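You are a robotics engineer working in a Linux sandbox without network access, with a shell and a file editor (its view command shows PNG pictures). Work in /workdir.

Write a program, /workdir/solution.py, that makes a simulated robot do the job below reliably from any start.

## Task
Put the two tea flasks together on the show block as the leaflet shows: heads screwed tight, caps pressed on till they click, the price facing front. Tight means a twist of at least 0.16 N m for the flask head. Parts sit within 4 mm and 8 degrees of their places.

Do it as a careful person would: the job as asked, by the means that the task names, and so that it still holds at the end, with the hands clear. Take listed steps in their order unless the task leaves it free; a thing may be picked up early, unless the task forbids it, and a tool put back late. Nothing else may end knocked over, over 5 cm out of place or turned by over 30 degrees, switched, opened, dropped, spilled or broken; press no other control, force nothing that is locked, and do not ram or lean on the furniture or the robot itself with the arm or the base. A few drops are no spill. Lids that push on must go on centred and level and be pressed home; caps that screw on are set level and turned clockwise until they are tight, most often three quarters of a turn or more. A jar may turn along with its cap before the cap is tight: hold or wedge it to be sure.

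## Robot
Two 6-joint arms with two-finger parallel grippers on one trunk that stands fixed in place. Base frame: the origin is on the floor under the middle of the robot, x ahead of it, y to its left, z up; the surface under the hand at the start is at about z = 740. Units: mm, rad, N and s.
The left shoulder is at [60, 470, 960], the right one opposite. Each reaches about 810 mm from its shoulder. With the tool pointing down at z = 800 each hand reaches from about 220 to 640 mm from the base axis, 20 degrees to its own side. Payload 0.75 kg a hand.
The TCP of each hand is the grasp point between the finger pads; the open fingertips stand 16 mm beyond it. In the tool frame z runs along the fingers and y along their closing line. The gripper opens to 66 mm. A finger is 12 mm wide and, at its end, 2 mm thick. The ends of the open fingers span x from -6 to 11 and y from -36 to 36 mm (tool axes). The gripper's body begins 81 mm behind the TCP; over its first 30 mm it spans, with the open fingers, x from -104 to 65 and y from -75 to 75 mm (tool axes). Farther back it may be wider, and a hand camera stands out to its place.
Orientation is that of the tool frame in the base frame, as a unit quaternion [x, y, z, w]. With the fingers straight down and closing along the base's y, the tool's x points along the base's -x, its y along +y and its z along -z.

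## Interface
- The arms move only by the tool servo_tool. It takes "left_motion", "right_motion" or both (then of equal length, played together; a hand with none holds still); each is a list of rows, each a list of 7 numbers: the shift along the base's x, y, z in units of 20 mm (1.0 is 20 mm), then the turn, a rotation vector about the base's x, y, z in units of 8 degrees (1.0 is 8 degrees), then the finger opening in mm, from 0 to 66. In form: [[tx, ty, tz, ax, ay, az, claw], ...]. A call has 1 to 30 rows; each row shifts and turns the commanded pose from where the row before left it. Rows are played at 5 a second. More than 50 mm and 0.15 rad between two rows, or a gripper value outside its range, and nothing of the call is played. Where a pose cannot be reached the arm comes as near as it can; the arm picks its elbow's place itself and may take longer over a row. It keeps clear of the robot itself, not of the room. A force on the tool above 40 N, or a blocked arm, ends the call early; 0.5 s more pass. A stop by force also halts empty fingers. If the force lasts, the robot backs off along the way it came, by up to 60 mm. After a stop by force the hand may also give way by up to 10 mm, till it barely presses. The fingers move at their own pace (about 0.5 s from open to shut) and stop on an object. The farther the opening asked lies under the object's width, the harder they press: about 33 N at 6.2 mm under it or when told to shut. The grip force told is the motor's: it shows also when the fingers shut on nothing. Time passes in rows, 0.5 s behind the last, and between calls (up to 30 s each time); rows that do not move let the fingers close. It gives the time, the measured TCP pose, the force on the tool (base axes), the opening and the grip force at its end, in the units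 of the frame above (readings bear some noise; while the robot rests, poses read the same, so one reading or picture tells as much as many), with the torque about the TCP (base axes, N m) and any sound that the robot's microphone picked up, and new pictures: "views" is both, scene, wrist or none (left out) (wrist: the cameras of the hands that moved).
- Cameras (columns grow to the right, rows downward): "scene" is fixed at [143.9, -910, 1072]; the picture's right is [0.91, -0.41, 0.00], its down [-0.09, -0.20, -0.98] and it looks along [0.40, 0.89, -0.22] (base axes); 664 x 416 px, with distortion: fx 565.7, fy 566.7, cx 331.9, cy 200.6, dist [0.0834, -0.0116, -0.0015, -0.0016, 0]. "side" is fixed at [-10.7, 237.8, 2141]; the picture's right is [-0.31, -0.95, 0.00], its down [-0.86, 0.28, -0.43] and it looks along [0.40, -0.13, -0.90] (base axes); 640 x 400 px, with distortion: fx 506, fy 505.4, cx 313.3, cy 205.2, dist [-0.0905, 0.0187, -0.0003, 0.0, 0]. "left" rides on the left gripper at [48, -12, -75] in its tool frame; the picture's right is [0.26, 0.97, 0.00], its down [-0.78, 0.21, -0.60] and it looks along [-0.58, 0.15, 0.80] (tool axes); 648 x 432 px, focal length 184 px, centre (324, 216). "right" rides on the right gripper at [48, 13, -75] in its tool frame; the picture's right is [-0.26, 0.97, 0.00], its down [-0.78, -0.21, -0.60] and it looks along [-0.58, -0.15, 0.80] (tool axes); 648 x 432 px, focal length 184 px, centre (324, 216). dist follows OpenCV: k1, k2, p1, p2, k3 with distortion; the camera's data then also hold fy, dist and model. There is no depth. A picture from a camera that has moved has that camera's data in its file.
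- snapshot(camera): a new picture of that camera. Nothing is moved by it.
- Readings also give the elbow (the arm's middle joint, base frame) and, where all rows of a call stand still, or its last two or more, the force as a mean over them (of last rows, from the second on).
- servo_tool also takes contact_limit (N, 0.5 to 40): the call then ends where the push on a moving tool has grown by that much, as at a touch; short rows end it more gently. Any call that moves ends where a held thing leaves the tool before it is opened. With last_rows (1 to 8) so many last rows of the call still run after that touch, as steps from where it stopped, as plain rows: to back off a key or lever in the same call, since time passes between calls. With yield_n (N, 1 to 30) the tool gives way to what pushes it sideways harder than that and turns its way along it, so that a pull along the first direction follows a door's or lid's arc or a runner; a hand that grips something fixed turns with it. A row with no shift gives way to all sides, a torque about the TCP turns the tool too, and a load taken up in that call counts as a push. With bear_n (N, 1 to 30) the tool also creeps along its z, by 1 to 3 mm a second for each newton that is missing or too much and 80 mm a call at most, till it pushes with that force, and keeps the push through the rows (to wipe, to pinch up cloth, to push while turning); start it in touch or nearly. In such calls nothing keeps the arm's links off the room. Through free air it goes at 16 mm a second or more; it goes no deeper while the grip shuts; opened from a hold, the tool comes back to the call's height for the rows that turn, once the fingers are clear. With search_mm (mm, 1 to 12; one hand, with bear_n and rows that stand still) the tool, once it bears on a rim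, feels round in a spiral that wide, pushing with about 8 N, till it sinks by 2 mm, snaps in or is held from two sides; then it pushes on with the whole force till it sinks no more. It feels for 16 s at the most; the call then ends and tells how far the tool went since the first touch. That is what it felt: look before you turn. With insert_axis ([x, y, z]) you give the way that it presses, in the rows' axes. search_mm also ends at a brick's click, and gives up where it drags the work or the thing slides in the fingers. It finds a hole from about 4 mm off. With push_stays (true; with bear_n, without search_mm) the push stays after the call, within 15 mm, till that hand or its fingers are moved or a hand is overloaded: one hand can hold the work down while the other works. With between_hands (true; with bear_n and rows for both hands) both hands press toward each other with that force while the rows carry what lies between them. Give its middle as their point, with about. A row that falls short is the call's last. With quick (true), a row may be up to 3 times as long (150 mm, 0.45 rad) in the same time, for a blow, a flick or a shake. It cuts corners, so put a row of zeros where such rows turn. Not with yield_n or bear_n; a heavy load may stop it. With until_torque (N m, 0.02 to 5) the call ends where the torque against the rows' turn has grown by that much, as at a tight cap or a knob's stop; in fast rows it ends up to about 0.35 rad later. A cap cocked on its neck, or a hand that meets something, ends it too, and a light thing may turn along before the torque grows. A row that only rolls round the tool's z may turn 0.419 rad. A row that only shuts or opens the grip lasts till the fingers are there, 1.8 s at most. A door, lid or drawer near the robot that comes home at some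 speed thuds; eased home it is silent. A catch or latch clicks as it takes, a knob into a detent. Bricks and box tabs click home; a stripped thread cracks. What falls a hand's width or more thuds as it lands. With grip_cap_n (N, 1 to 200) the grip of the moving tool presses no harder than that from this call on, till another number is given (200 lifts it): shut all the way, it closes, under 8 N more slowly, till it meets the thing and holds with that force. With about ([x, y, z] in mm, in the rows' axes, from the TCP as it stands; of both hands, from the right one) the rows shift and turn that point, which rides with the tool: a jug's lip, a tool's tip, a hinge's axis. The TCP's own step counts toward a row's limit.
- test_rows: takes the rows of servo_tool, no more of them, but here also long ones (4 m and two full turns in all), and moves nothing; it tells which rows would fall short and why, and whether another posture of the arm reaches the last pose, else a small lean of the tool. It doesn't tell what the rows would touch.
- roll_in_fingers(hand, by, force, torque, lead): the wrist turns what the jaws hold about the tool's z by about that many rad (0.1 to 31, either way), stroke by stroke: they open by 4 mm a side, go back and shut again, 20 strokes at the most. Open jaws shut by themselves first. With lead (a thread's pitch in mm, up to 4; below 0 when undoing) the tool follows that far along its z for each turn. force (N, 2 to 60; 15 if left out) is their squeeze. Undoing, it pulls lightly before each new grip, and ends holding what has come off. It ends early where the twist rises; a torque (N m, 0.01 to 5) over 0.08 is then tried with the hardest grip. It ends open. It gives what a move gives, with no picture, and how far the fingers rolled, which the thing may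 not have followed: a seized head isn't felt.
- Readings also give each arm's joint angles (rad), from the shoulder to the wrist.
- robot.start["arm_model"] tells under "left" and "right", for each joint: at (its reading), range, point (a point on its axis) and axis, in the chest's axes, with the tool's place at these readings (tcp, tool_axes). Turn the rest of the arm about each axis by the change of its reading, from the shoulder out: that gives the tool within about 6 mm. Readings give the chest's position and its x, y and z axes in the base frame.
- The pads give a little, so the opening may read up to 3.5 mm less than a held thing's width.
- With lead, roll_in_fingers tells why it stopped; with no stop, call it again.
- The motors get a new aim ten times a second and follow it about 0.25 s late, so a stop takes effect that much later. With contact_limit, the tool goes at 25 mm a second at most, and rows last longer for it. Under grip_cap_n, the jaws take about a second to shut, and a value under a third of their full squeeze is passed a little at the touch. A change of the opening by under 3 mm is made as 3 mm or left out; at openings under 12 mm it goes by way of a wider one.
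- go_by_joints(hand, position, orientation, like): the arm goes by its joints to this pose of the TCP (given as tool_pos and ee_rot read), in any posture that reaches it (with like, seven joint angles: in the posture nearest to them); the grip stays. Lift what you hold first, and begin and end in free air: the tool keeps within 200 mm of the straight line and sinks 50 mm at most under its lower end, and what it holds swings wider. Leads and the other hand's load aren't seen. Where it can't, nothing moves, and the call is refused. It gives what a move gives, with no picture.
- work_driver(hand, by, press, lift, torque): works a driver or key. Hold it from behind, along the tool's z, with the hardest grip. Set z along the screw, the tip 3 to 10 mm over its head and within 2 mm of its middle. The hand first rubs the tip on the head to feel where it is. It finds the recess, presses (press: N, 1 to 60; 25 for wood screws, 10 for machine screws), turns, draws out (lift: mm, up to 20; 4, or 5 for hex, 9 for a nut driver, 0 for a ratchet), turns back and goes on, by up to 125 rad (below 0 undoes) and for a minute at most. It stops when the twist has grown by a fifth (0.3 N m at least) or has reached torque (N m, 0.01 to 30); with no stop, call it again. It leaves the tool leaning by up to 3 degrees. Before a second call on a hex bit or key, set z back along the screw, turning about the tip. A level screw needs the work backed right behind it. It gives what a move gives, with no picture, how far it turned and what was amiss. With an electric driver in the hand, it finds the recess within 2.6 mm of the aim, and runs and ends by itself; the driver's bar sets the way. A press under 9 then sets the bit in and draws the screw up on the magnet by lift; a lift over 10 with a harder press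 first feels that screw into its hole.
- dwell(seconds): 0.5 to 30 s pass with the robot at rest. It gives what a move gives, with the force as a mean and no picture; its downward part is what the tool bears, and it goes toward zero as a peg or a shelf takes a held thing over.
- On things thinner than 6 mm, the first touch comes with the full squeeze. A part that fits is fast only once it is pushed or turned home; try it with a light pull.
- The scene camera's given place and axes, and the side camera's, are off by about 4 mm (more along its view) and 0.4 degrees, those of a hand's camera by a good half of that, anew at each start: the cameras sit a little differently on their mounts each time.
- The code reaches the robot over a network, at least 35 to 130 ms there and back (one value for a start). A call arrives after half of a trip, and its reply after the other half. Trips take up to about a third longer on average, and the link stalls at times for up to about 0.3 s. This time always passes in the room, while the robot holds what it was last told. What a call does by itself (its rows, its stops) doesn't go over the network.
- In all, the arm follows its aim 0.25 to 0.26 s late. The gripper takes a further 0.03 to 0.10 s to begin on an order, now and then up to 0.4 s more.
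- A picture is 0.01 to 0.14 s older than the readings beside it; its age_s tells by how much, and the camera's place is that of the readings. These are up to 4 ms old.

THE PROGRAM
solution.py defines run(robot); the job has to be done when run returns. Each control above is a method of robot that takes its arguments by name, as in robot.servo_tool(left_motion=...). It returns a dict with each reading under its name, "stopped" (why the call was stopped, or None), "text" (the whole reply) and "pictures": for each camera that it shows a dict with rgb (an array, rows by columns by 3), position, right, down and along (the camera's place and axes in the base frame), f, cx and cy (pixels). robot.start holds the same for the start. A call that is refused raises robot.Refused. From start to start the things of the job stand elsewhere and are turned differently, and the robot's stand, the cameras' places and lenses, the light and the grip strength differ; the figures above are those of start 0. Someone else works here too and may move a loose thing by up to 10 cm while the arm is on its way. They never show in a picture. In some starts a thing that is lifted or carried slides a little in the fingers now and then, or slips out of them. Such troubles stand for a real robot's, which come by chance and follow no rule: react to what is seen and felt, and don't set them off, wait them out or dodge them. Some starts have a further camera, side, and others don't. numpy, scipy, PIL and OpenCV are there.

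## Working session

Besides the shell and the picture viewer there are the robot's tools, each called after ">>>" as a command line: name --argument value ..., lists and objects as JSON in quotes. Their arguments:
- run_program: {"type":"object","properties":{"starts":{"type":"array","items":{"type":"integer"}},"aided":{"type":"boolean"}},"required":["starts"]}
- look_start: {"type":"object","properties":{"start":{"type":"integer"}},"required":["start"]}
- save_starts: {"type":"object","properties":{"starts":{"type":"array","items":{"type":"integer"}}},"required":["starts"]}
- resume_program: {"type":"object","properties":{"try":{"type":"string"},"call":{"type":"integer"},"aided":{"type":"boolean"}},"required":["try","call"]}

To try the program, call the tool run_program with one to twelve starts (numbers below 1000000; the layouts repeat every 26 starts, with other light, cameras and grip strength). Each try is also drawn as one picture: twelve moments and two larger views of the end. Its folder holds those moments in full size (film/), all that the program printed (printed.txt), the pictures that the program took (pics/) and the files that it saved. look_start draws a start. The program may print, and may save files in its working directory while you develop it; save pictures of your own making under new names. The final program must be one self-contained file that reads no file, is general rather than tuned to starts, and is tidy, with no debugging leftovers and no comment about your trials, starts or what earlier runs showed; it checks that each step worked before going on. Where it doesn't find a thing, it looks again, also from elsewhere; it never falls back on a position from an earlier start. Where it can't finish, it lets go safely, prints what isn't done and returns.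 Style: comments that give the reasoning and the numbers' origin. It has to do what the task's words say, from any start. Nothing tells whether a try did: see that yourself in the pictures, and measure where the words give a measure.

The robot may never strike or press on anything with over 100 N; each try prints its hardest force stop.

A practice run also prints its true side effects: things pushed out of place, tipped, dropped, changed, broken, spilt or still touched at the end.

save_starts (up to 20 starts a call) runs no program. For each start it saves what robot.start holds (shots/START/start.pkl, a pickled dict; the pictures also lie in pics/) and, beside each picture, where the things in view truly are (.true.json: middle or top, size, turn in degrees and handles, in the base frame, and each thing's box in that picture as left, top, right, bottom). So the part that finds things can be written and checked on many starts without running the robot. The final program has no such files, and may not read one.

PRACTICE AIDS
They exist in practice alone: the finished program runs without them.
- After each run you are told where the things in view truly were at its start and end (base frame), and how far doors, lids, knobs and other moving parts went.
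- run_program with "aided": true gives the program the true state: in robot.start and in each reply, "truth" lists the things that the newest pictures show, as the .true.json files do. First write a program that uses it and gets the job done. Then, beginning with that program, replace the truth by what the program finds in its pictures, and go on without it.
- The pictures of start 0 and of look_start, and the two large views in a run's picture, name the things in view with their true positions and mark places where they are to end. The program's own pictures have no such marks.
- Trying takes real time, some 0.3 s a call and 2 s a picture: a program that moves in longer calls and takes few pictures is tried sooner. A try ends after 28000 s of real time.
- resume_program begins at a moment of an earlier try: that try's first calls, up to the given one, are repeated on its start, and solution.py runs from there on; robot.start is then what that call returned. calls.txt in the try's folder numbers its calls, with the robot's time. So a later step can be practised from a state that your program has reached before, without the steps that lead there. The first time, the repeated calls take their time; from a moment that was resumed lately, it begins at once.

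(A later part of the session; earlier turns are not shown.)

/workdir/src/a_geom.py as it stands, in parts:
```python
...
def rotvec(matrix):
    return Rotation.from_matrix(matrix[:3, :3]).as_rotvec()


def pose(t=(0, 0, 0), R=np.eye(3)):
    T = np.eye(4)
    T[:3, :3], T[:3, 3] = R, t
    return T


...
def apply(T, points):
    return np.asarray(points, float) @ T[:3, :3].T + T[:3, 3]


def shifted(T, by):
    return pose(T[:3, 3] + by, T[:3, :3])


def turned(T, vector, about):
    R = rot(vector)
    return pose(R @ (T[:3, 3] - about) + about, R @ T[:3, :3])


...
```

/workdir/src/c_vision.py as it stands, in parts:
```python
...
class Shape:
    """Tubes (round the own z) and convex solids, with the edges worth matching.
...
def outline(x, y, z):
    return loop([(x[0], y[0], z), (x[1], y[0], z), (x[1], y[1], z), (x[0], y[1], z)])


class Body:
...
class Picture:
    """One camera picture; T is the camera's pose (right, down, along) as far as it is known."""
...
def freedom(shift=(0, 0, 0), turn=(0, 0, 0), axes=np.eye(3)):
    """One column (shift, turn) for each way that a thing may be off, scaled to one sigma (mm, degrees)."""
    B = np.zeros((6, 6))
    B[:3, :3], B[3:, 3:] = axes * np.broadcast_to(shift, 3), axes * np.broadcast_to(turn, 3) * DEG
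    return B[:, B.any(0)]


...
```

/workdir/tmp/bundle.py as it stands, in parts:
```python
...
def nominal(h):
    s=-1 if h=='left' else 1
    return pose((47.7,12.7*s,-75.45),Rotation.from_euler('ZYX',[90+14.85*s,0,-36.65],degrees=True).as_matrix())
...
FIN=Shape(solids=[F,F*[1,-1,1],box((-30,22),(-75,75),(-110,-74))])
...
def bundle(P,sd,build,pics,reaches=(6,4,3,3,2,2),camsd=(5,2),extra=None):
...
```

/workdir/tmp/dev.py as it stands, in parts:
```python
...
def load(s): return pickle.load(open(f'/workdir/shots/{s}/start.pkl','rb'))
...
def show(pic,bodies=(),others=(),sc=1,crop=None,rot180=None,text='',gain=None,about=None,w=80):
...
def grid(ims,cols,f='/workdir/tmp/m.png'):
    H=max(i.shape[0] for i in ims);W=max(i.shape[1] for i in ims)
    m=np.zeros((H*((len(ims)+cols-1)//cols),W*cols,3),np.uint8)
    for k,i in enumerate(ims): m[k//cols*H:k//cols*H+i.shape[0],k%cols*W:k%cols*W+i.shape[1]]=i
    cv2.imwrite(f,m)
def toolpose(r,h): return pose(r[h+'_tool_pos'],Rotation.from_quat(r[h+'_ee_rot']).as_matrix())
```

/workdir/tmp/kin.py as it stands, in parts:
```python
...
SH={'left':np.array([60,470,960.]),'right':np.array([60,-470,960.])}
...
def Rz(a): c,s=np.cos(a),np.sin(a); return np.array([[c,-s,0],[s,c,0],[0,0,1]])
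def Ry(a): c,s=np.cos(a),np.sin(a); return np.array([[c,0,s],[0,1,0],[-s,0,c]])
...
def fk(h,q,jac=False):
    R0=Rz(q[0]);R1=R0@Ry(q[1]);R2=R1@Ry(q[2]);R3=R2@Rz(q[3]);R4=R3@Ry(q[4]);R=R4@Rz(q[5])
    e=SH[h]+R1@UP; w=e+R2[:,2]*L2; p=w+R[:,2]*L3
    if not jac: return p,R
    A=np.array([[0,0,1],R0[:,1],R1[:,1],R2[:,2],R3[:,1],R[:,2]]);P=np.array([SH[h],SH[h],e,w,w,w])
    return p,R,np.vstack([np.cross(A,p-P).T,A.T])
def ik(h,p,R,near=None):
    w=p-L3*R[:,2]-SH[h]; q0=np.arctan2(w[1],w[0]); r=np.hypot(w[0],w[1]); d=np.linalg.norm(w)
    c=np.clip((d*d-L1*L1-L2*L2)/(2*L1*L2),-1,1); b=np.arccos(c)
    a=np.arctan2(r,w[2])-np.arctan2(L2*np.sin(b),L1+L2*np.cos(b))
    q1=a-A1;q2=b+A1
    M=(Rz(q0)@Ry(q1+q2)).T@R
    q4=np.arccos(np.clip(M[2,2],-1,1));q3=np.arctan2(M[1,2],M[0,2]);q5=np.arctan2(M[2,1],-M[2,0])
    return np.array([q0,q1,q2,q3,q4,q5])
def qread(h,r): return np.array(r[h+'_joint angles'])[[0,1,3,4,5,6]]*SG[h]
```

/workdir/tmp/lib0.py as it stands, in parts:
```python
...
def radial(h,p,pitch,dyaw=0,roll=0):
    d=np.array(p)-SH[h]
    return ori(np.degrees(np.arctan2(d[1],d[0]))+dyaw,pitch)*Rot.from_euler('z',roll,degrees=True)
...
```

View /workdir/tmp/m.png

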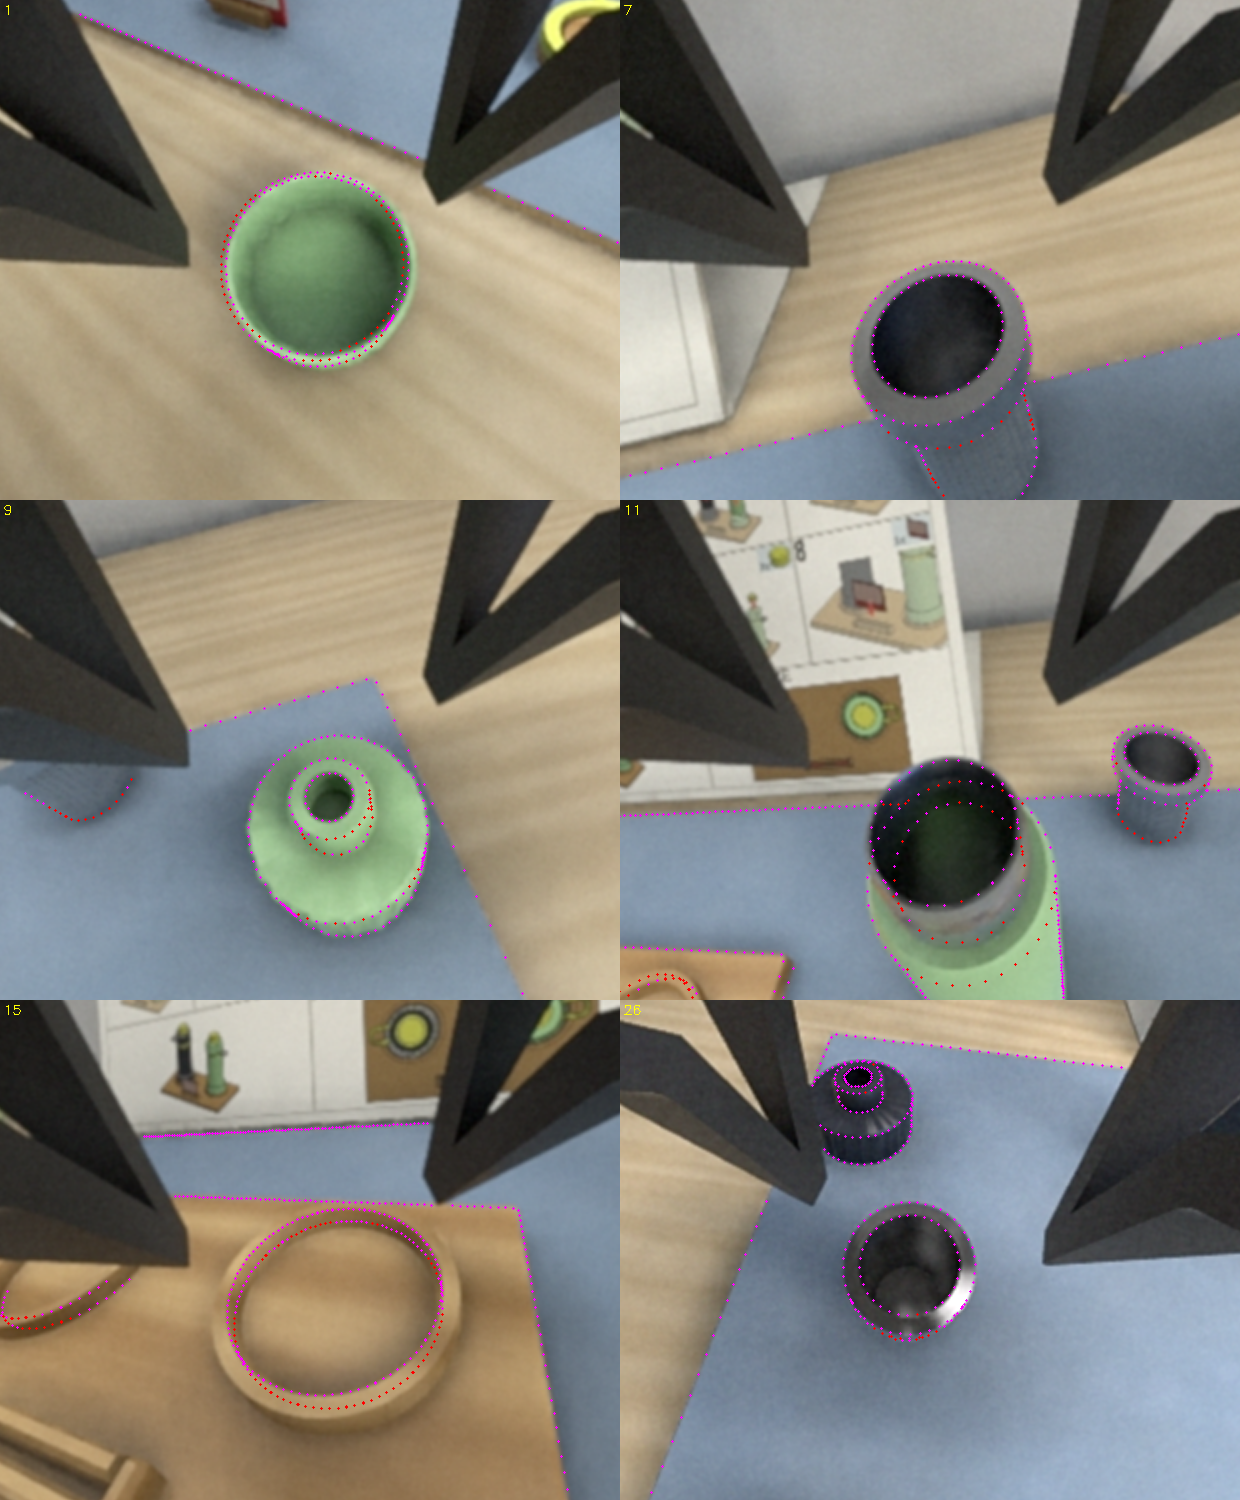

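```bash
cd /workdir/tmp; cat > t5.py <<'E'
from bundle import *
st,log=pickle.load(open('../runs/006_start0/log.pkl','rb'))
L=[l for l in log if l['r'].get('pictures')]
P,Ts=pickle.load(open('b4.pkl','rb'))
P.update(sro=38,sri=33,sh=7,bh=10,fs=113,fn=19.5,fni=18,fr=26,bri=27.5,br=29.5,
  kx=529,kg=3,kw=6.5,kl=31,ke=35,kh=10,kh2=13,kw2=8,lw=9,lx=49,lz=762,gx=428,gw=29,gh=48,gt=1.5,pw=17,pt=5,ph=8,cb=15,ch=18,ch1=16,pr=22,hs=11)
sd={k:.3 for k in P if k[-1] in 'xy' and k[-2] in '01'}
for k in ['bh2','fh','th','ht','ch','rz','gx','gw','gh','gt']: sd[k]=.3
for k in ['sro','sri','fn','fni','bri','br']: sd[k]=.3
def build(P):
    g=lambda *k:[P[x] for x in k]
    X=(-P['mhx'],P['mhx']);Y=(-P['mhy'],P['mhy'])
    B=[Body(Shape(solids=[box(X,Y,(-1,0))],lines=outline(X,Y,0),step=(1,0,-1)),pose((P['mx'],0,748)))]
    X=(-P['bhx'],P['bhx']);Y=(-P['bhy'],P['bhy'])
    B.append(Body(Shape(solids=[box(X,Y,(0,P['bh']))],lines=outline(X,Y,0)+outline(X,Y,P['bh']),step=(-1,0,1)),pose((P['bx'],0,748))))
    so=[];li=[]
    for s in (1,-1):
        X=(s*P['kg'],s*P['kw']);Y=(-P['kl'],P['kl']);so.append(box(X,Y,(0,P['kh'])));li+=outline(X,Y,P['kh'])[1::2]+outline(X,Y,.3)[1:2]
        X=(-P['kw2'],P['kw2']);Y=(s*P['kl'],s*P['ke']);so.append(box(X,Y,(0,P['kh2'])));li+=outline(X,Y,P['kh2'])
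    B.append(Body(Shape(solids=so,lines=li),pose((P['kx'],0,748+P['bh']))))
    X=(-P['gt'],P['gt']);Y=(-P['gw'],P['gw'])
    B.append(Body(Shape(solids=[box(X,Y,(0,P['gh']))],lines=outline(X,Y,P['gh'])+[((x,y,0),(x,y,P['gh'])) for x in X for y in Y]),pose((P['gx'],0,748))))
    X=(-P['pt'],P['pt']);Y=(-P['pw'],P['pw'])
    B.append(Body(Shape(solids=[box(X,Y,(0,P['ph']))],lines=outline(X,Y,P['ph'])+outline(X,Y,.3)),pose((P['gx'],0,748))))
    S={}
    seat=Shape(tubes=[(*g('sri','sro'),0,P['sh'])],circles=[(P['sri'],P['sh']),(P['sro'],P['sh']),(P['sro'],0.1),(P['sri'],0.1)])
    S['boot']=Shape(tubes=[(*g('bri','br'),0,P['bh2'])],circles=[(P['br'],P['bh2']),(P['bri'],P['bh2']),(P['br'],.1)])
    S['flask']=Shape(tubes=[(0,P['fr'],0,P['fs']),(*g('fni','fn'),*g('fs','fh'))],circles=[g('fr','fs'),(P['fr'],.1),g('fn','fs'),g('fn','fh'),g('fni','fh')])
    S['strainer']=Shape(tubes=[(0,P['tr'],0,P['tl']),(*g('ti','tc'),*g('tl','th'))],circles=[g('tc','th'),g('ti','th'),g('tc','tl'),(P['tr'],.1)])
    S['ring']=Shape(tubes=[(*g('ri','rr'),756,P['rz'])],circles=[g('rr','rz'),g('ri','rz'),(P['rr'],756)],lines=[((28,s*P['lw'],P['lz']),(44,s*P['lw'],P['lz'])) for s in (1,-1)]+[((P['lx'],-5,P['lz']),(P['lx'],5,P['lz']))])
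    S['head']=Shape(tubes=[(0,P['hr'],0,P['hh']),(*g('hi','hs'),*g('hh','ht'))],circles=[g('hr','hh'),(P['hr'],.1),g('hs','ht'),g('hi','ht'),g('hs','hh')])
    S['cap']=Shape(tubes=[(0,P['cr'],0,P['ch1']),(0,P['cb'],0,P['ch'])],circles=[g('cr','ch1'),g('cb','ch'),(P['cr'],.1)])
    for s in (1,-1):
        B.append(Body(seat,pose((P['sx'],s*P['sy'],748+P['bh']))))
        for n in S: B.append(Body(S[n],pose((P[f'{n}{s}x'],P[f'{n}{s}y'],0 if n=='ring' else 740 if (n,s)==('boot',-1) else 748))))
    return B
B=build(P);pics=[]
for i,l in enumerate(L):
    h=l['h'];p=Picture(l['r']['pictures'][h]);Tt=toolpose(l['r'],h); M=inv(Tt)@p.T
    M[:3,3]+=np.array([1.43,-.77,-3.33]) if h=='left' else np.array([-1.43,-.76,3.33]); p.T=Ts[i]
    p.screens=[Body(FIN,inv(M))];pics.append(p)
p=pics[1];k=[b for b in B if abs(b.T[1,3]+112)<2]
f=Fit([p],k,[],p.eye,freedom((3,3,0)),stages=((10,True),(4,True)));p.T=inv(f.move)@p.T
P=bundle(P,sd,build,pics,reaches=(4,3,2,2,2))
B=build(P)
pickle.dump((P,[p.T for p in pics]),open('b5.pkl','wb'))
grid([show(pics[i],B,sc=3,about=a,w=75,text=i) for i,a in [(1,(323,-112,760)),(3,(484,-175,760)),(5,(473,-370,760)),(11,(634,-217,865)),(13,(428,0,772)),(17,(530,0,765)),(36,(530,0,765)),(34,(593,58,760)),(32,(428,0,772))]],3)
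E
time python3 t5.py
```

```text
reach 4 support 0.723
reach 3 support 0.754
reach 2 support 0.756
reach 2 support 0.752
reach 2 support 0.752
mx=552.37(0.10) mhx=169.17(0.07) mhy=429.24(0.13) bx=575.52(0.10) bhx=62.27(0.04) bhy=115.09(0.06) bh=10.24(0.06) sx=591.20(0.10) sy=60.20(0.04) sri=32.10(0.03) sro=36.52(0.03) sh=8.55(0.04) br=29.35(0.04) bri=27.66(0.05) bh2=25.60(0.13) fr=25.50(0.03) fs=108.89(0.09) fn=18.01(0.04) fni=17.99(0.05) fh=129.40(0.08) tr=15.64(0.07) tc=20.15(0.04) tl=41.24(0.16) ti=15.28(0.05) th=49.25(0.10) rr=27.36(0.04) ri=20.83(0.05) rz=761.14(0.08) hr=25.85(0.04) hh=23.33(0.11) hs=10.73(0.05) hi=6.41(0.05) ht=36.38(0.10) cr=17.05(0.05) ch=18.02(0.15) boot1x=404.00(0.12) boot1y=378.08(0.13) flask1x=648.30(0.12) flask1y=217.47(0.09) strainer1x=560.95(0.12) strainer1y=357.18(0.12) ring1x=472.98(0.11) ring1y=175.27(0.10) boot-1x=323.43(0.13) boot-1y=-112.22(0.13) flask-1x=633.97(0.12) flask-1y=-217.32(0.09) strainer-1x=709.02(0.14) strainer-1y=-302.87(0.12) ring-1x=472.95(0.11) ring-1y=-175.18(0.11) sign0x=428.00(0.30) sign0y=0.00(0.30) head1x=648.87(0.13) head1y=392.99(0.13) cap1x=472.92(0.12) cap1y=370.01(0.12) head-1x=658.93(0.13) head-1y=-396.03(0.13) cap-1x=473.06(0.14) cap-1y=-370.39(0.15) kx=528.48(0.10) kg=2.84(0.03) kw=5.61(0.03) kl=30.94(0.08) ke=34.06(0.08) kh=12.57(0.09) kh2=12.64(0.09) kw2=8.48(0.09) lw=9.20(0.22) lx=47.31(0.20) lz=761.58(0.18) gx=427.63(0.11) gw=28.74(0.08) gh=46.75(0.16) gt=1.67(0.05) pw=20.40(0.22) pt=4.84(0.10) ph=8.51(0.30) cb=14.15(0.07) ch1=14.19(0.17) pr=22.00(2.00)
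real	1m0.317s
user	1m0.982s
sys	0m0.324s
```

View /workdir/tmp/m.png

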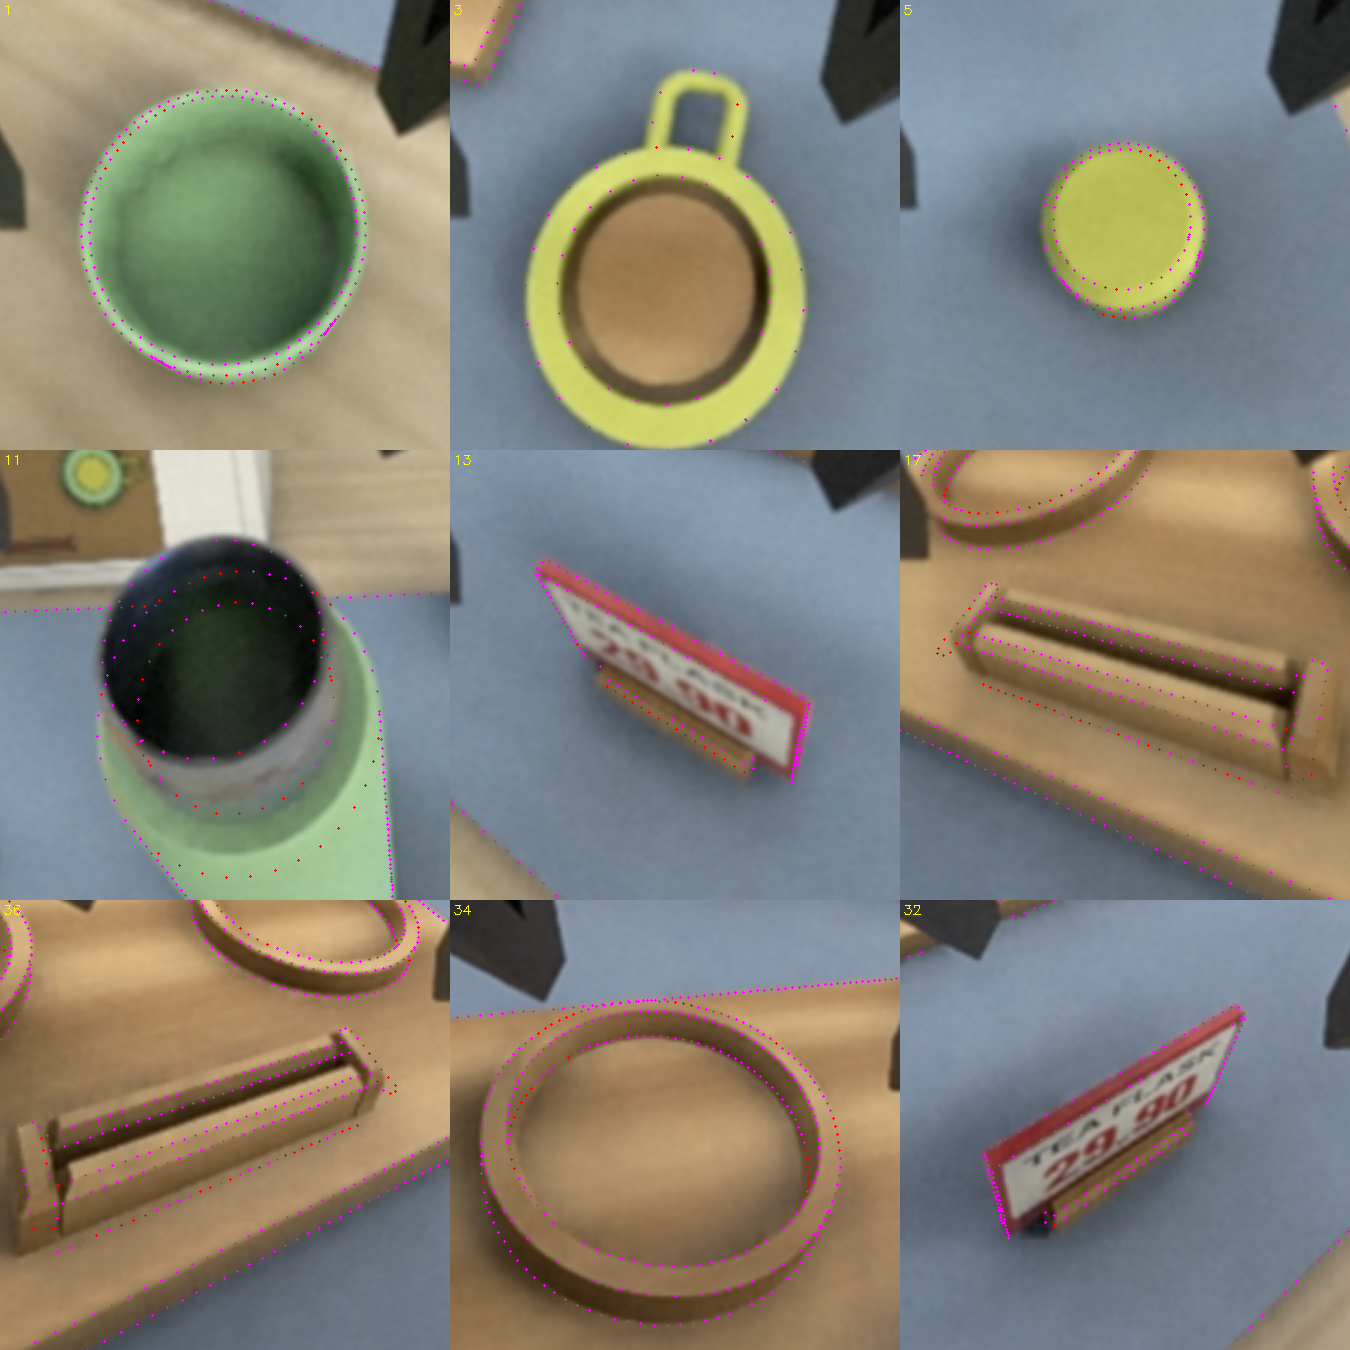

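```bash
cd /workdir/tmp; sed -e "s/P,Ts=pickle.load(open('b4.pkl','rb'))/P,Ts=pickle.load(open('b5.pkl','rb'))/" -e "s/^P.update(sro=38.*/P.update(fs=115,fn=19.3,fni=17.8,fr=26,bh=12,sh=7,kx=529.5,kg=2.5,kw=5,kw2=5.5,kl=31,ke=34,kh=10,kh2=11)/" -e "/^  kx=529/d" -e "s/b5.pkl','wb'/b6.pkl','wb'/" -e "/^p=pics\[1\]/d" -e "/^f=Fit(\[p\],k/d" t5.py > t6.py
sed -i "s/^for k in \['sro','sri','fn','fni','bri','br'\]: sd\[k\]=.3/sd.update(fn=0,fs=.5,bh=.5)/" t6.py
sed -i "s/reaches=(4,3,2,2,2)/reaches=(3,2,2,2)/; s/(1,(323,-112,760)),(3,(484,-175,760)),(5,(473,-370,760)),/(30,(648,217,865)),(10,(634,-217,865)),(15,(591,-60,765)),/; s/(13,(428,0,772)),//; s/,(34,(593,58,760)),(32,(428,0,772))//" t6.py; python3 t6.py | sed 's/boot1x.*kx=/kx=/'
cat > t7.py <<'E'
from bundle import *
import kin
from scipy.optimize import least_squares
st,log=pickle.load(open('../runs/006_start0/log.pkl','rb'))
L=[l for l in log if l['r'].get('pictures')]
P,Ts=pickle.load(open('b6.pkl','rb'))
for h in ['right','left']:
    I=[i for i,l in enumerate(L) if l['h']==h]
    Q=[kin.qread(h,L[i]['r']) for i in I]
    print('fk vs read',np.std([kin.fk(h,q)[0]-L[i]['r'][h+'_tool_pos'] for q,i in zip(Q,I)],0),np.mean([kin.fk(h,q)[0]-L[i]['r'][h+'_tool_pos'] for q,i in zip(Q,I)],0))
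    def lever(q):
        p,R,J=kin.fk(h,q,True);w=p-200*R[:,2]
        ax=J[3:].T; o=[kin.SH[h]]*2+[kin.SH[h]+kin.Rz(q[0])@kin.Ry(q[1])@kin.UP]+[w]*3
        m=[(.8,(o[1]+o[2])/2,2),(1.0,(o[2]+w)/2,3),(.9,w+100*R[:,2],6)]
        return np.array([sum(k*9.81e-3*np.cross(c-o[j],-EZ)@ax[j] for k,c,n in m if j<n) for j in range(6)])
    for name,use in [('offsets+mount',[1,1,0,0,0]),('+sag',[1,1,1,0,0]),('+base',[1,1,1,1,0]),('+scale',[1,1,1,0,1])]:
        def res(x,raw=False):
            r=[]
            for q,i in zip(Q,I):
                p,R=kin.fk(h,q+x[:6]*DEG+use[2]*x[12:18]*DEG*lever(q)+use[4]*x[24:30]*DEG*(q-np.mean(Q,0)))
                T=pose(p,R)@nominal(h)@pose(x[6:9],rot(x[9:12]*DEG))
                if use[3]: T=shifted(turned(T,x[21:24]*DEG,kin.SH[h]),x[18:21])
                a=np.array([0,0,120.]);r.append(np.r_[apply(Ts[i],a)-apply(T,a),rotvec(Ts[i]@inv(T))/DEG])
            r=np.array(r)
            return r if raw else np.r_[(r/[.7,.7,.7,.2,.2,.2]).ravel(),x/np.r_[[5]*6,1.5,1.5,3,.3,.3,.3,[1]*6,3,3,3,.5,.5,.5,[1]*6]]
        s=least_squares(res,np.zeros(30));r=res(s.x,True)
        print(h,name,'rms',r.std(0),'\n   off',s.x[:6],'mount',s.x[6:12],'sag',s.x[12:18],'\n   base',s.x[18:24],'scale',s.x[24:])
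        if name=='+sag': print(np.c_[I,r])
E
python3 t7.py
```

```text
reach 3 support 0.751
reach 2 support 0.753
reach 2 support 0.754
reach 2 support 0.754
mx=552.31(0.10) mhx=169.14(0.07) mhy=429.29(0.13) bx=575.41(0.10) bhx=62.22(0.04) bhy=115.04(0.06) bh=10.33(0.06) sx=591.07(0.10) sy=60.19(0.04) sri=32.07(0.03) sro=36.48(0.03) sh=8.54(0.04) br=29.34(0.04) bri=27.64(0.05) bh2=25.51(0.13) fr=25.46(0.03) fs=114.83(0.12) fni=17.97(0.05) fh=129.31(0.09) tr=15.67(0.08) tc=20.14(0.04) tl=41.16(0.16) ti=15.27(0.05) th=49.13(0.10) rr=27.37(0.04) ri=20.83(0.05) rz=761.10(0.08) hr=25.85(0.04) hh=23.31(0.11) hs=10.71(0.05) hi=6.41(0.05) ht=36.34(0.10) cr=17.07(0.05) ch=17.97(0.15) kx=529.59(0.10) kg=3.07(0.03) kw=5.43(0.03) kl=30.86(0.11) ke=34.02(0.11) kh=10.19(0.09) kh2=12.51(0.11) kw2=4.08(0.08) lw=9.08(0.22) lx=47.28(0.20) lz=761.56(0.18) gx=427.70(0.11) gw=28.70(0.08) gh=46.22(0.16) gt=1.69(0.05) pw=20.66(0.22) pt=5.02(0.09) ph=8.77(0.32) cb=14.16(0.07) ch1=14.08(0.17) pr=22.00(2.00)
fk vs read [0.26 0.29 0.39] [ 0.04 -0.06 -0.12]
right offsets+mount rms [1.48 1.27 0.83 0.14 0.26 0.11] 
   off [-1.72 -0.27  0.37  5.37  0.55  2.66] mount [-4.09  2.87  3.87  0.12 -0.01  0.17] sag [0. 0. 0. 0. 0. 0.] 
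   base [0. 0. 0. 0. 0. 0.] scale [0. 0. 0. 0. 0. 0.]
right +sag rms [1.48 1.26 0.81 0.15 0.24 0.11] 
   off [-1.72 -0.85  0.61  5.36  0.45  2.66] mount [-3.98  2.99  4.62  0.14 -0.01  0.17] sag [ 0.    0.04  0.01 -0.1   0.07  0.  ] 
   base [0. 0. 0. 0. 0. 0.] scale [0. 0. 0. 0. 0. 0.]
[[ 0.   -0.43 -3.19  0.36 -0.05 -0.22  0.09]
 [ 1.   -0.47 -1.13 -0.07 -0.21 -0.16 -0.07]
 [ 2.    0.2  -0.53  0.57 -0.13 -0.18 -0.02]
 [ 3.    0.01 -0.17  0.87  0.01  0.08  0.05]
 [ 4.    2.29  0.34 -0.27  0.16  0.05 -0.03]
 [ 5.    1.86  0.67 -1.28  0.22  0.09  0.19]
 [ 6.    1.48 -0.16 -0.23  0.37  0.24  0.23]
 [ 7.    1.24  1.25 -0.33  0.04  0.64 -0.14]
 [ 8.    3.58 -0.04 -1.22  0.29  0.2   0.09]
 [ 9.    2.04  2.5  -1.98  0.3   0.14  0.11]
 [10.    1.1  -0.39  0.17  0.05  0.1   0.12]
 [11.    0.57  0.57  0.43  0.04  0.12 -0.  ]
 [12.   -2.27 -2.42 -0.68 -0.03 -0.33  0.12]
 [13.   -1.91 -1.61  0.36 -0.12 -0.31 -0.07]
 [14.    0.32 -1.01  0.59  0.05  0.12 -0.08]
 [15.   -1.06 -0.48  0.37  0.07 -0.27 -0.1 ]
 [16.   -1.2  -1.39  1.46  0.09 -0.15 -0.02]
 [17.   -0.88 -1.19  0.65 -0.   -0.22 -0.13]
 [18.   -0.33 -0.06 -0.02  0.2  -0.24 -0.13]]
right +base rms [0.47 0.49 0.47 0.09 0.16 0.1 ] 
   off [-1.54 -0.04  0.53  5.39  0.54  2.92] mount [ 0.34  1.5   3.63  0.1  -0.14 -0.1 ] sag [-0.    0.04 -0.04  0.05  0.14 -0.  ] 
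   base [ 3.11 -6.1  -0.91  0.55 -0.5  -0.02] scale [0. 0. 0. 0. 0. 0.]
right +scale rms [1.6  1.06 0.75 0.15 0.24 0.1 ] 
   off [-1.72  0.29  0.53  5.33  0.38  2.67] mount [-3.79  3.11  4.84  0.16  0.02  0.18] sag [-0.   -0.09  0.07 -0.07 -0.02 -0.  ] 
   base [-0.  0. -0.  0. -0.  0.] scale [-0.11  0.61 -0.12  0.22 -0.04 -0.2 ]
fk vs read [0.29 0.29 0.26] [ 0.01  0.11 -0.05]
left offsets+mount rms [0.97 0.49 1.12 0.12 0.15 0.06] 
   off [ 0.78 -0.06 -0.06 -3.03 -0.22 -1.41] mount [ 3.19  1.22 -5.4  -0.04 -0.25 -0.34] sag [0. 0. 0. 0. 0. 0.] 
   base [0. 0. 0. 0. 0. 0.] scale [0. 0. 0. 0. 0. 0.]
left +sag rms [0.84 0.45 1.09 0.12 0.17 0.07] 
   off [ 0.78  0.52 -0.57 -3.04 -0.2  -1.4 ] mount [ 3.28  1.03 -5.79 -0.06 -0.25 -0.34] sag [ 0.   -0.05  0.1   0.02  0.17  0.  ] 
   base [0. 0. 0. 0. 0. 0.] scale [0. 0. 0. 0. 0. 0.]
[[19.    1.08  0.07  0.38 -0.22 -0.3  -0.05]
 [20.    0.67 -0.26 -0.59  0.05  0.01 -0.05]
 [21.   -0.21  0.2   0.88 -0.08 -0.03 -0.01]
 [22.   -0.84  0.36 -0.34 -0.03  0.28 -0.07]
 [23.    0.21  0.59 -0.14 -0.2  -0.15 -0.12]
 [24.    0.29  0.13 -0.85 -0.01  0.03 -0.05]
 [25.    0.31  0.21 -0.36  0.01  0.02 -0.05]
 [26.    0.33  0.33 -1.4   0.09  0.04 -0.07]
 [27.    0.68  0.82 -2.22 -0.08  0.28 -0.04]
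 [28.    0.95  0.14 -2.19  0.37 -0.04 -0.02]
 [29.    0.83  1.49 -0.68  0.01  0.29  0.05]
 [30.    0.39  0.28 -0.22  0.03  0.31  0.03]
 [31.   -1.91  0.48  1.22 -0.09 -0.13  0.02]
 [32.   -1.33 -0.17  1.23 -0.05 -0.13  0.06]
 [33.   -0.27  0.57  0.5  -0.08  0.1  -0.03]
 [34.   -1.1  -0.31  0.41 -0.06 -0.12  0.07]
 [35.   -0.81  0.96  1.04 -0.12  0.05  0.03]
 [36.   -1.12 -0.37  1.41 -0.06 -0.04  0.09]
 [37.   -0.53  0.07  1.32 -0.13 -0.11  0.15]]
left +base rms [0.29 0.36 0.22 0.1  0.13 0.04] 
   off [ 0.85 -0.31 -0.32 -3.04 -0.17 -1.4 ] mount [-0.54  0.49 -4.39 -0.03 -0.05 -0.02] sag [ 0.    0.02  0.02  0.04  0.23 -0.  ] 
   base [-0.35  3.79 -0.36 -0.29  0.26  0.01] scale [0. 0. 0. 0. 0. 0.]
left +scale rms [0.64 0.49 0.94 0.12 0.14 0.1 ] 
   off [ 0.88  1.09  0.71 -3.1  -0.46 -1.31] mount [ 2.44  1.34 -5.58 -0.03 -0.23 -0.29] sag [-0.   -0.13 -0.13  0.    0.37  0.  ] 
   base [ 0. -0.  0. -0.  0.  0.] scale [ 0.18  0.25 -0.45  0.19  0.11 -0.2 ]
```

View /workdir/tmp/m.png

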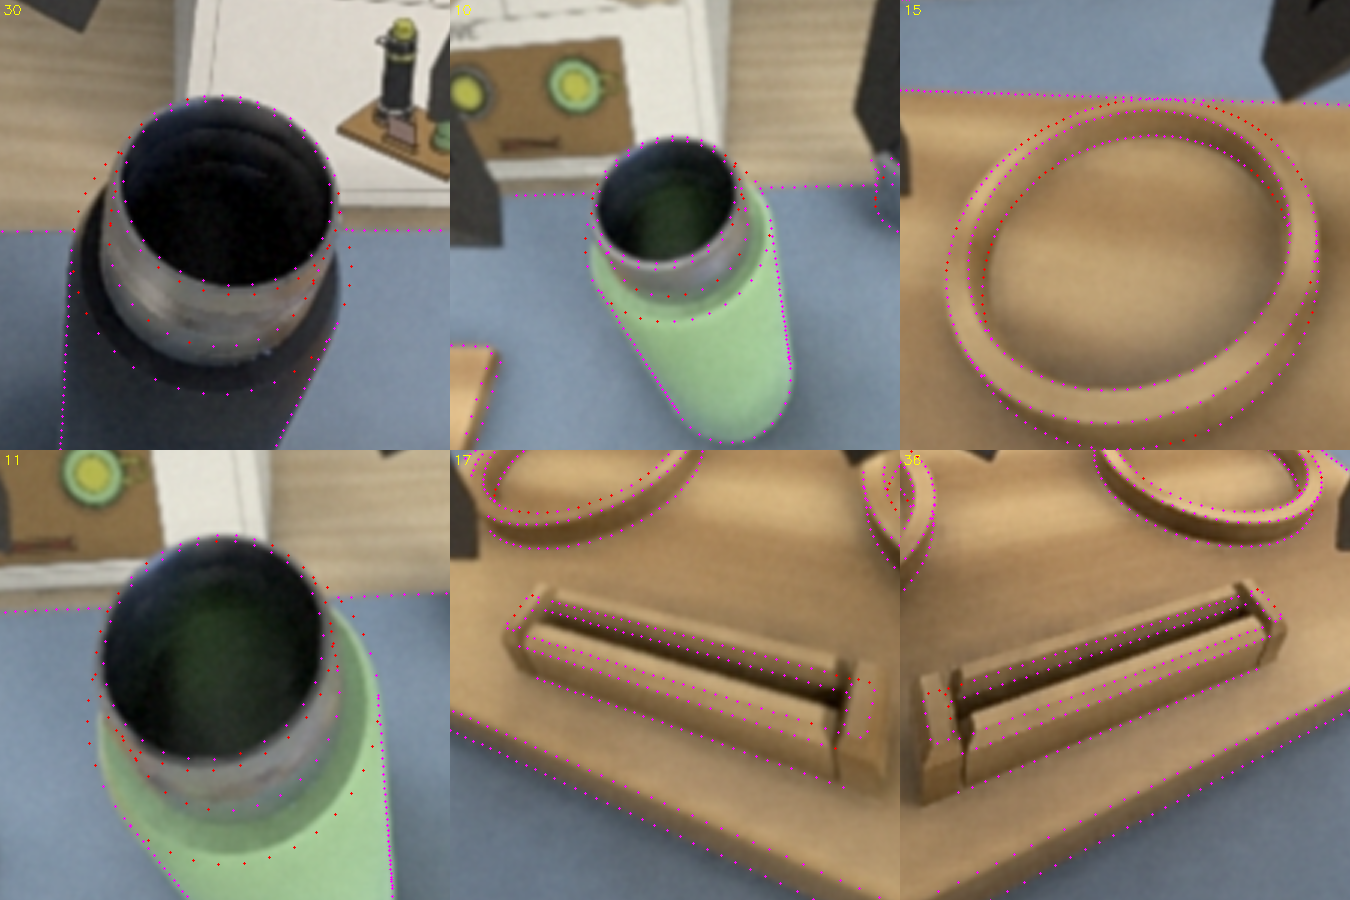

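```bash
cd /workdir/tmp; cat > t8.py <<'E'
from bundle import *
import kin
st,log=pickle.load(open('../runs/006_start0/log.pkl','rb'))
print({k:(v if k not in('pictures','arm_model','truth') else '..') for k,v in log[1]['r'].items()})
def lever(h,q):
    p,R,J=kin.fk(h,q,True);w=p-200*R[:,2]
    ax=J[3:].T; o=[kin.SH[h]]*2+[kin.SH[h]+kin.Rz(q[0])@kin.Ry(q[1])@kin.UP]+[w]*3
    m=[(.8,(o[1]+o[2])/2,2),(1.0,(o[2]+w)/2,3),(.9,w+100*R[:,2],6)]
    return np.array([sum(k*9.81e-3*np.cross(c-o[j],-EZ)@ax[j] for k,c,n in m if j<n) for j in range(6)])
for h in ['right','left']:
    D=[];Tq=[];G=[];dQ=[];ql=kin.qread(h,st);Jl=[]
    for l in log:
        if l['h']!=h: continue
        r=l['r'];q=kin.qread(h,r);qc=kin.ik(h,*l['cmd']);qr=kin.ik(h,toolpose(r,h)[:3,3],toolpose(r,h)[:3,:3])
        J=kin.fk(h,q,True)[2]
        D.append((qc-qr)*1e3);Tq.append(J.T@np.r_[np.array(r[h+'_contact_force'])*1e-3,r[h+'_torque']]);G.append(lever(h,q));dQ.append((qr-ql)*1e3);ql=qr;Jl.append(np.linalg.inv(J))
    D,Tq,G,dQ=map(np.array,(D,Tq,G,dQ))
    for j in range(6):
        A=np.c_[Tq[:,j],G[:,j],np.ones(len(D))];c=np.linalg.lstsq(A,D[:,j],rcond=None)[0]
        mv=abs(dQ[:,j])>3;s=np.sign(dQ[:,j]);A2=np.c_[s,s*abs(G[:,j]),G[:,j],np.ones(len(D))][mv];c2=np.linalg.lstsq(A2,D[mv,j],rcond=None)[0];c3=np.linalg.lstsq(A2,Tq[mv,j],rcond=None)[0]
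        print(h,j,'D~tau,G,1',c,'rms',np.std(D[:,j]-A@c).round(2),'| D~s,s|G|,G,1',c2,np.std(D[mv,j]-A2@c2).round(2),'| tau',c3,np.std(Tq[mv,j]-A2@c3).round(2),'G',G[:,j].min().round(1),G[:,j].max().round(1))
    if h=='right':
        for i in range(36,74): print(dQ[i].round(1),D[i].round(1),Tq[i])
E
python3 t8.py
```

```text
{'stopped': None, 'text': "time_s: 4.2\nleft_tool_pos: [265.0, 118.8, 1066.5]\nleft_ee_rot: [0.0, 1.0, 0.006, -0.003]\nleft_contact_force: [-1.0, 2.0, -1.4]\nleft_torque: [-0.18, -0.04, 0.0]\nleft_finger_gap: 66.1\nleft_grip_force: 0.1\nleft_joint angles: [1.044, 0.171, 0.0, 1.33, -0.002, 1.653, 1.042]\nleft_elbow: [115.0, 375.0, 1244.9]\nright_tool_pos: [329.4, -104.4, 802.4]\nright_ee_rot: [-0.451, 0.893, 0.004, -0.009]\nright_contact_force: [-8.1, -10.5, 3.4]\nright_torque: [-0.28, 0.19, -0.01]\nright_finger_gap: 66.1\nright_grip_force: 0.0\nright_joint angles: [0.929, 0.579, 0.0, 1.62, 0.017, 0.955, -0.019]\nright_elbow: [188.0, -299.1, 1179.1]\nright joints allow a turn about the tool's z of: [2.967, -2.967]\nchest position: [0.0, -0.1, 960.1]\nchest axes: [[1.0, 0.0, 0.0], [0.0, 1.0, 0.0], [0.0, 0.0, 1.0]]", 'time_s': 4.2, 'left_tool_pos': [265.0, 118.8, 1066.5], 'left_ee_rot': [0.0, 1.0, 0.006, -0.003], 'left_contact_force': [-1.0, 2.0, -1.4], 'left_torque': [-0.18, -0.04, 0.0], 'left_finger_gap': 66.1, 'left_grip_force': 0.1, 'left_joint angles': [1.044, 0.171, 0.0, 1.33, -0.002, 1.653, 1.042], 'left_elbow': [115.0, 375.0, 1244.9], 'right_tool_pos': [329.4, -104.4, 802.4], 'right_ee_rot': [-0.451, 0.893, 0.004, -0.009], 'right_contact_force': [-8.1, -10.5, 3.4], 'right_torque': [-0.28, 0.19, -0.01], 'right_finger_gap': 66.1, 'right_grip_force': 0.0, 'right_joint angles': [0.929, 0.579, 0.0, 1.62, 0.017, 0.955, -0.019], 'right_elbow': [188.0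, -299.1, 1179.1], "right joints allow a turn about the tool's z of": [2.967, -2.967], 'chest position': [0.0, -0.1, 960.1], 'chest axes': [[1.0, 0.0, 0.0], [0.0, 1.0, 0.0], [0.0, 0.0, 1.0]], 'truth': '..', 'pictures': '..'}
right 0 D~tau,G,1 [-1.93  0.    7.61] rms 1.92 | D~s,s|G|,G,1 [0.66 0.   0.   7.8 ] 2.5 | tau [-0.26  0.    0.   -0.02] 0.31 G 0.0 0.0
right 1 D~tau,G,1 [-1.9   0.24 -9.83] rms 18.17 | D~s,s|G|,G,1 [12.42  0.82 -2.32 21.74] 15.22 | tau [ 1.38 -0.2   0.32 -1.16] 1.69 G 6.7 11.0
right 2 D~tau,G,1 [-2.07 -7.87 12.07] rms 9.48 | D~s,s|G|,G,1 [ 45.44 -10.33   0.9  -26.63] 14.54 | tau [ 0.43 -0.71 -1.94  9.6 ] 3.12 G 3.2 4.5
right 3 D~tau,G,1 [ -36.47 1840.48  -11.62] rms 17.78 | D~s,s|G|,G,1 [  10.51 -595.75 2421.15   -4.69] 17.0 | tau [ 0.07 -4.37 -1.37 -0.04] 0.07 G -0.0 0.0
right 4 D~tau,G,1 [ 0.77  5.24 -1.58] rms 6.74 | D~s,s|G|,G,1 [ 5.7  -4.03  8.69 -1.43] 7.09 | tau [-1.5   4.66 -1.3   1.43] 2.6 G -0.0 0.6
right 5 D~tau,G,1 [48.96  0.   41.78] rms 23.14 | D~s,s|G|,G,1 [-1.9  -0.   -0.   35.82] 23.07 | tau [ 0.02  0.    0.   -0.01] 0.04 G -0.0 0.0
[ 2.4 -0.7  5.1 -6.2 -2.2  7.1] [  9.  -10.8 -14.9 -55.1  -3.   58.5] [ 0.13 -0.06 -3.05  0.11 -1.62  0.05]
[ 1.4 -0.9  3.5  4.  -1.4 -1.8] [  9.4 -13.8 -10.8 -62.   -5.3  64.4] [-0.65 -0.84 -3.81  0.02 -1.93  0.06]
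[ 0.7  0.6  7.8  3.6 -3.9 -3.7] [ 10.6 -18.3 -11.2 -68.6  -5.   72.2] [-0.76 -0.11 -3.51  0.   -1.9   0.05]
[ 3.1 -0.4  8.2 -9.  -5.3 12.5] [  9.4 -21.7 -12.  -62.6  -3.2  63.9] [-0.66 -0.05 -3.89  0.01 -2.12  0.04]
[ 2.  -1.2  2.  -3.  -0.9  4.3] [  9.6 -17.3 -20.1 -63.2   0.6  64.5] [-0.2   0.62 -2.05  0.05 -1.2   0.05]
[ 1.1  0.1 -1.5 -4.3  1.5  1.8] [ 10.8 -14.2 -24.8 -62.5   2.   67.7] [-0.38  2.07  1.55 -0.02  0.51  0.03]
[ 2.9 -0.1 -0.5 -4.6  0.5  6.5] [ 10.1 -10.9 -30.5 -61.4   4.5  66.1] [-0.75  2.51  2.65 -0.08  1.06  0.02]
[  2.3   1.2 -10.5  -4.2   4.8   7.7] [ 10.   -8.9 -26.2 -60.5   2.8  63.1] [-0.37  2.59  3.87 -0.01  1.69  0.06]
[ 0.9 -1.2  1.1 -2.2 -2.4  1.8] [ 11.4  -4.4 -33.6 -61.7   8.2  66. ] [-0.3   2.84  4.25 -0.    1.88  0.06]
[ 0.2 -0.  -1.5 -0.4  1.5  0.5] [  9.   -7.7 -25.9 -58.    3.7  60.8] [-0.25  1.91  2.43 -0.01  0.97  0.03]
[ 0.1  0.3 -1.1  1.3  1.  -2.9] [  6.7 -11.2 -18.6 -55.9  -0.4  58.9] [ 1.09  0.09 -1.28  0.06 -0.67 -0.07]
[-0.  -0.6  0.9  0.1 -0.2 -0.1] [  4.5 -13.8 -13.2 -52.5  -3.2  54.1] [-0.03 -0.11 -3.23 -0.05 -1.82 -0.06]
[-2.9  0.2  4.1  6.3 -2.4 -7.9] [  5.2 -17.1 -11.3 -55.3  -3.7  57.1] [ 0.22 -0.38 -3.49 -0.03 -1.84 -0.08]
[-3.2 -0.6  8.   6.6 -4.9 -7.8] [  6.1 -19.6 -13.2 -58.2  -1.8  59.9] [ 0.78  0.06 -3.7   0.03 -1.99 -0.08]
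[-2.5 -1.3  8.8  7.7 -3.8 -8.8] [  6.4 -21.5 -16.  -62.3  -0.9  63.6] [ 0.1   0.17 -3.94  0.01 -2.15 -0.02]
[-1.5 -0.7  4.1  1.7  1.8 -4. ] [  5.7 -23.9 -14.1 -60.2  -5.6  62.5] [-0.4   0.6  -3.91 -0.06 -2.2  -0.03]
[-1.  -0.2  0.1  1.5  0.2 -2.1] [  6.6 -26.1 -15.  -61.7  -2.5  64.6] [ 0.58  1.82 -1.94  0.1  -1.4   0.01]
[-0.2 -0.6  0.3  0.2  0.2 -0.3] [  6.8 -28.1 -16.1 -61.9   0.6  64.9] [-0.22  1.8  -1.64  0.02 -1.44  0.04]
[ 0.2  0.6 -0.3 -0.2 -0.2  0.3] [  6.6 -31.1 -16.7 -61.7   4.2  64.7] [-0.06  2.44 -1.15  0.06 -1.25  0.04]
[-0.1 -3.7  1.2 -0.3  2.5  0.3] [  6.7 -29.8 -18.8 -61.5   5.   64.4] [ 0.22  2.94 -1.08  0.1  -1.3   0.05]
[ 0.  -2.3 -0.5 -0.4  2.8  0.4] [  6.7 -30.  -19.2 -61.1   5.6  64. ] [-0.06  3.12 -0.92  0.06 -1.24  0.05]
[-0.4 -1.   0.1  0.5  0.9 -0.8] [  7.1 -26.5 -18.4 -61.6   1.3  64.7] [-0.36  1.54 -3.05  0.06 -2.03  0.06]
[-0.  -0.3  0.9  0.1 -0.6 -0.2] [  7.1 -23.8 -18.4 -61.7  -1.4  64.9] [-0.06  0.96 -3.18  0.06 -1.83  0.02]
[ 0.3 -1.2  2.4 -3.1 -3.4  4.7] [  6.8 -20.1 -20.  -58.6  -1.4  60.2] [ 0.24  1.05 -2.44  0.01 -1.43 -0.04]
[ 0.6  0.9 -2.9 -1.9 -0.4  1.4] [  6.2 -18.5 -16.2 -56.7  -4.3  58.9] [ 0.06  0.35 -2.82 -0.08 -1.52 -0.09]
[ 0.7 -0.4  0.6 -5.3 -4.2  6.7] [  5.5 -15.6 -16.1 -51.4  -3.4  52.1] [-0.6   0.59 -2.46 -0.07 -1.35 -0.02]
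[-0.7 -1.1  2.2  4.5 -3.4 -4.4] [  6.2 -12.  -17.6 -55.9  -3.3  56.5] [ 0.31  1.03 -1.19  0.01 -0.66 -0.04]
[ 0.   0.5 -1.   2.5 -4.3 -2.8] [  6.2  -9.9 -15.8 -58.4  -2.3  59.3] [ 0.39 -0.44 -3.09  0.01 -1.51 -0.05]
[ 370.6 -458.8 -171.9  -64.4 1332.7 1106.9] [  2.4 -21.6 -19.9   4.1  18.4   2.9] [-0.06  3.18  2.41 -0.11  0.    0.  ]Traceback (most recent call last):
  File "/workdir/tmp/t8.py", line 23, in <module>
    for i in range(36,74): print(dQ[i].round(1),D[i].round(1),Tq[i])
                                 ~~^^^
IndexError: index 65 is out of bounds for axis 0 with size 65
```

```bash
cd /workdir; cat > solution.py <<'E'
import sys; sys.path.insert(0,'/workdir/tmp')
exec(open('/workdir/tmp/lib0.py').read())
import kin
def run(robot):
    b=B(robot); rng=np.random.default_rng(1); out=[]
    H=['left','right']; sg={'left':1,'right':-1}
    def go(Q,n=1,tail=0,tag=''):
        rows={}
        for h in H:
            p,R=kin.fk(h,Q[h]); R=Rot.from_matrix(R); rows[h]=len(b.rows(h,p,R,66,step=35))
        n=max(n,*rows.values())
        for h in H:
            p,R=kin.fk(h,Q[h]); R=Rot.from_matrix(R); rows[h+'_']=b.rows(h,p,R,66,n=n,tail=tail); b.cmd[h]=(p,R)
        r=robot.servo_tool(left_motion=rows['left_'],right_motion=rows['right_'],views='none')
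        out.append((tag,{h:Q[h].copy() for h in H},{k:v for k,v in r.items() if k not in('pictures','truth')}))
    for x,y,z,a,dy,ro in [(330,200,900,0,0,0),(450,300,860,0,0,60),(470,200,850,35,0,0),(560,160,950,45,0,0),(560,160,950,60,40,0),(560,160,950,60,-35,0),(640,380,880,50,0,0),(470,130,870,70,0,0),(330,380,860,0,0,0)]:
        Q={}
        for h in H:
            p=np.array([x,y*sg[h],z]); Q[h]=kin.ik(h,p,radial(h,p,a,dy*sg[h],roll=ro).as_matrix())
        go(Q,tag='big')
        for k in range(14):
            s=[60,60,60,60,30,30,30,20,20,10,10,10,0,0][k]
            d={h:(rng.choice([-1,1],6)*(s if k<4 else rng.uniform(0,s,6)))*1e-3*np.array([.4,.7,.8,1,1,1]) for h in H}
            if k in(1,3): d={h:-last[h] for h in H}
            if k in(0,2):
                for h in H: d[h][1]=-abs(d[h][1])
            last=d
            Q={h:Q[h]+d[h] for h in H}
            go(Q,n=2 if k<4 else 1,tail=k%2,tag=k)
    pickle.dump((robot.start,out),open('log.pkl','wb'))
E
```

```text
(no output)
```

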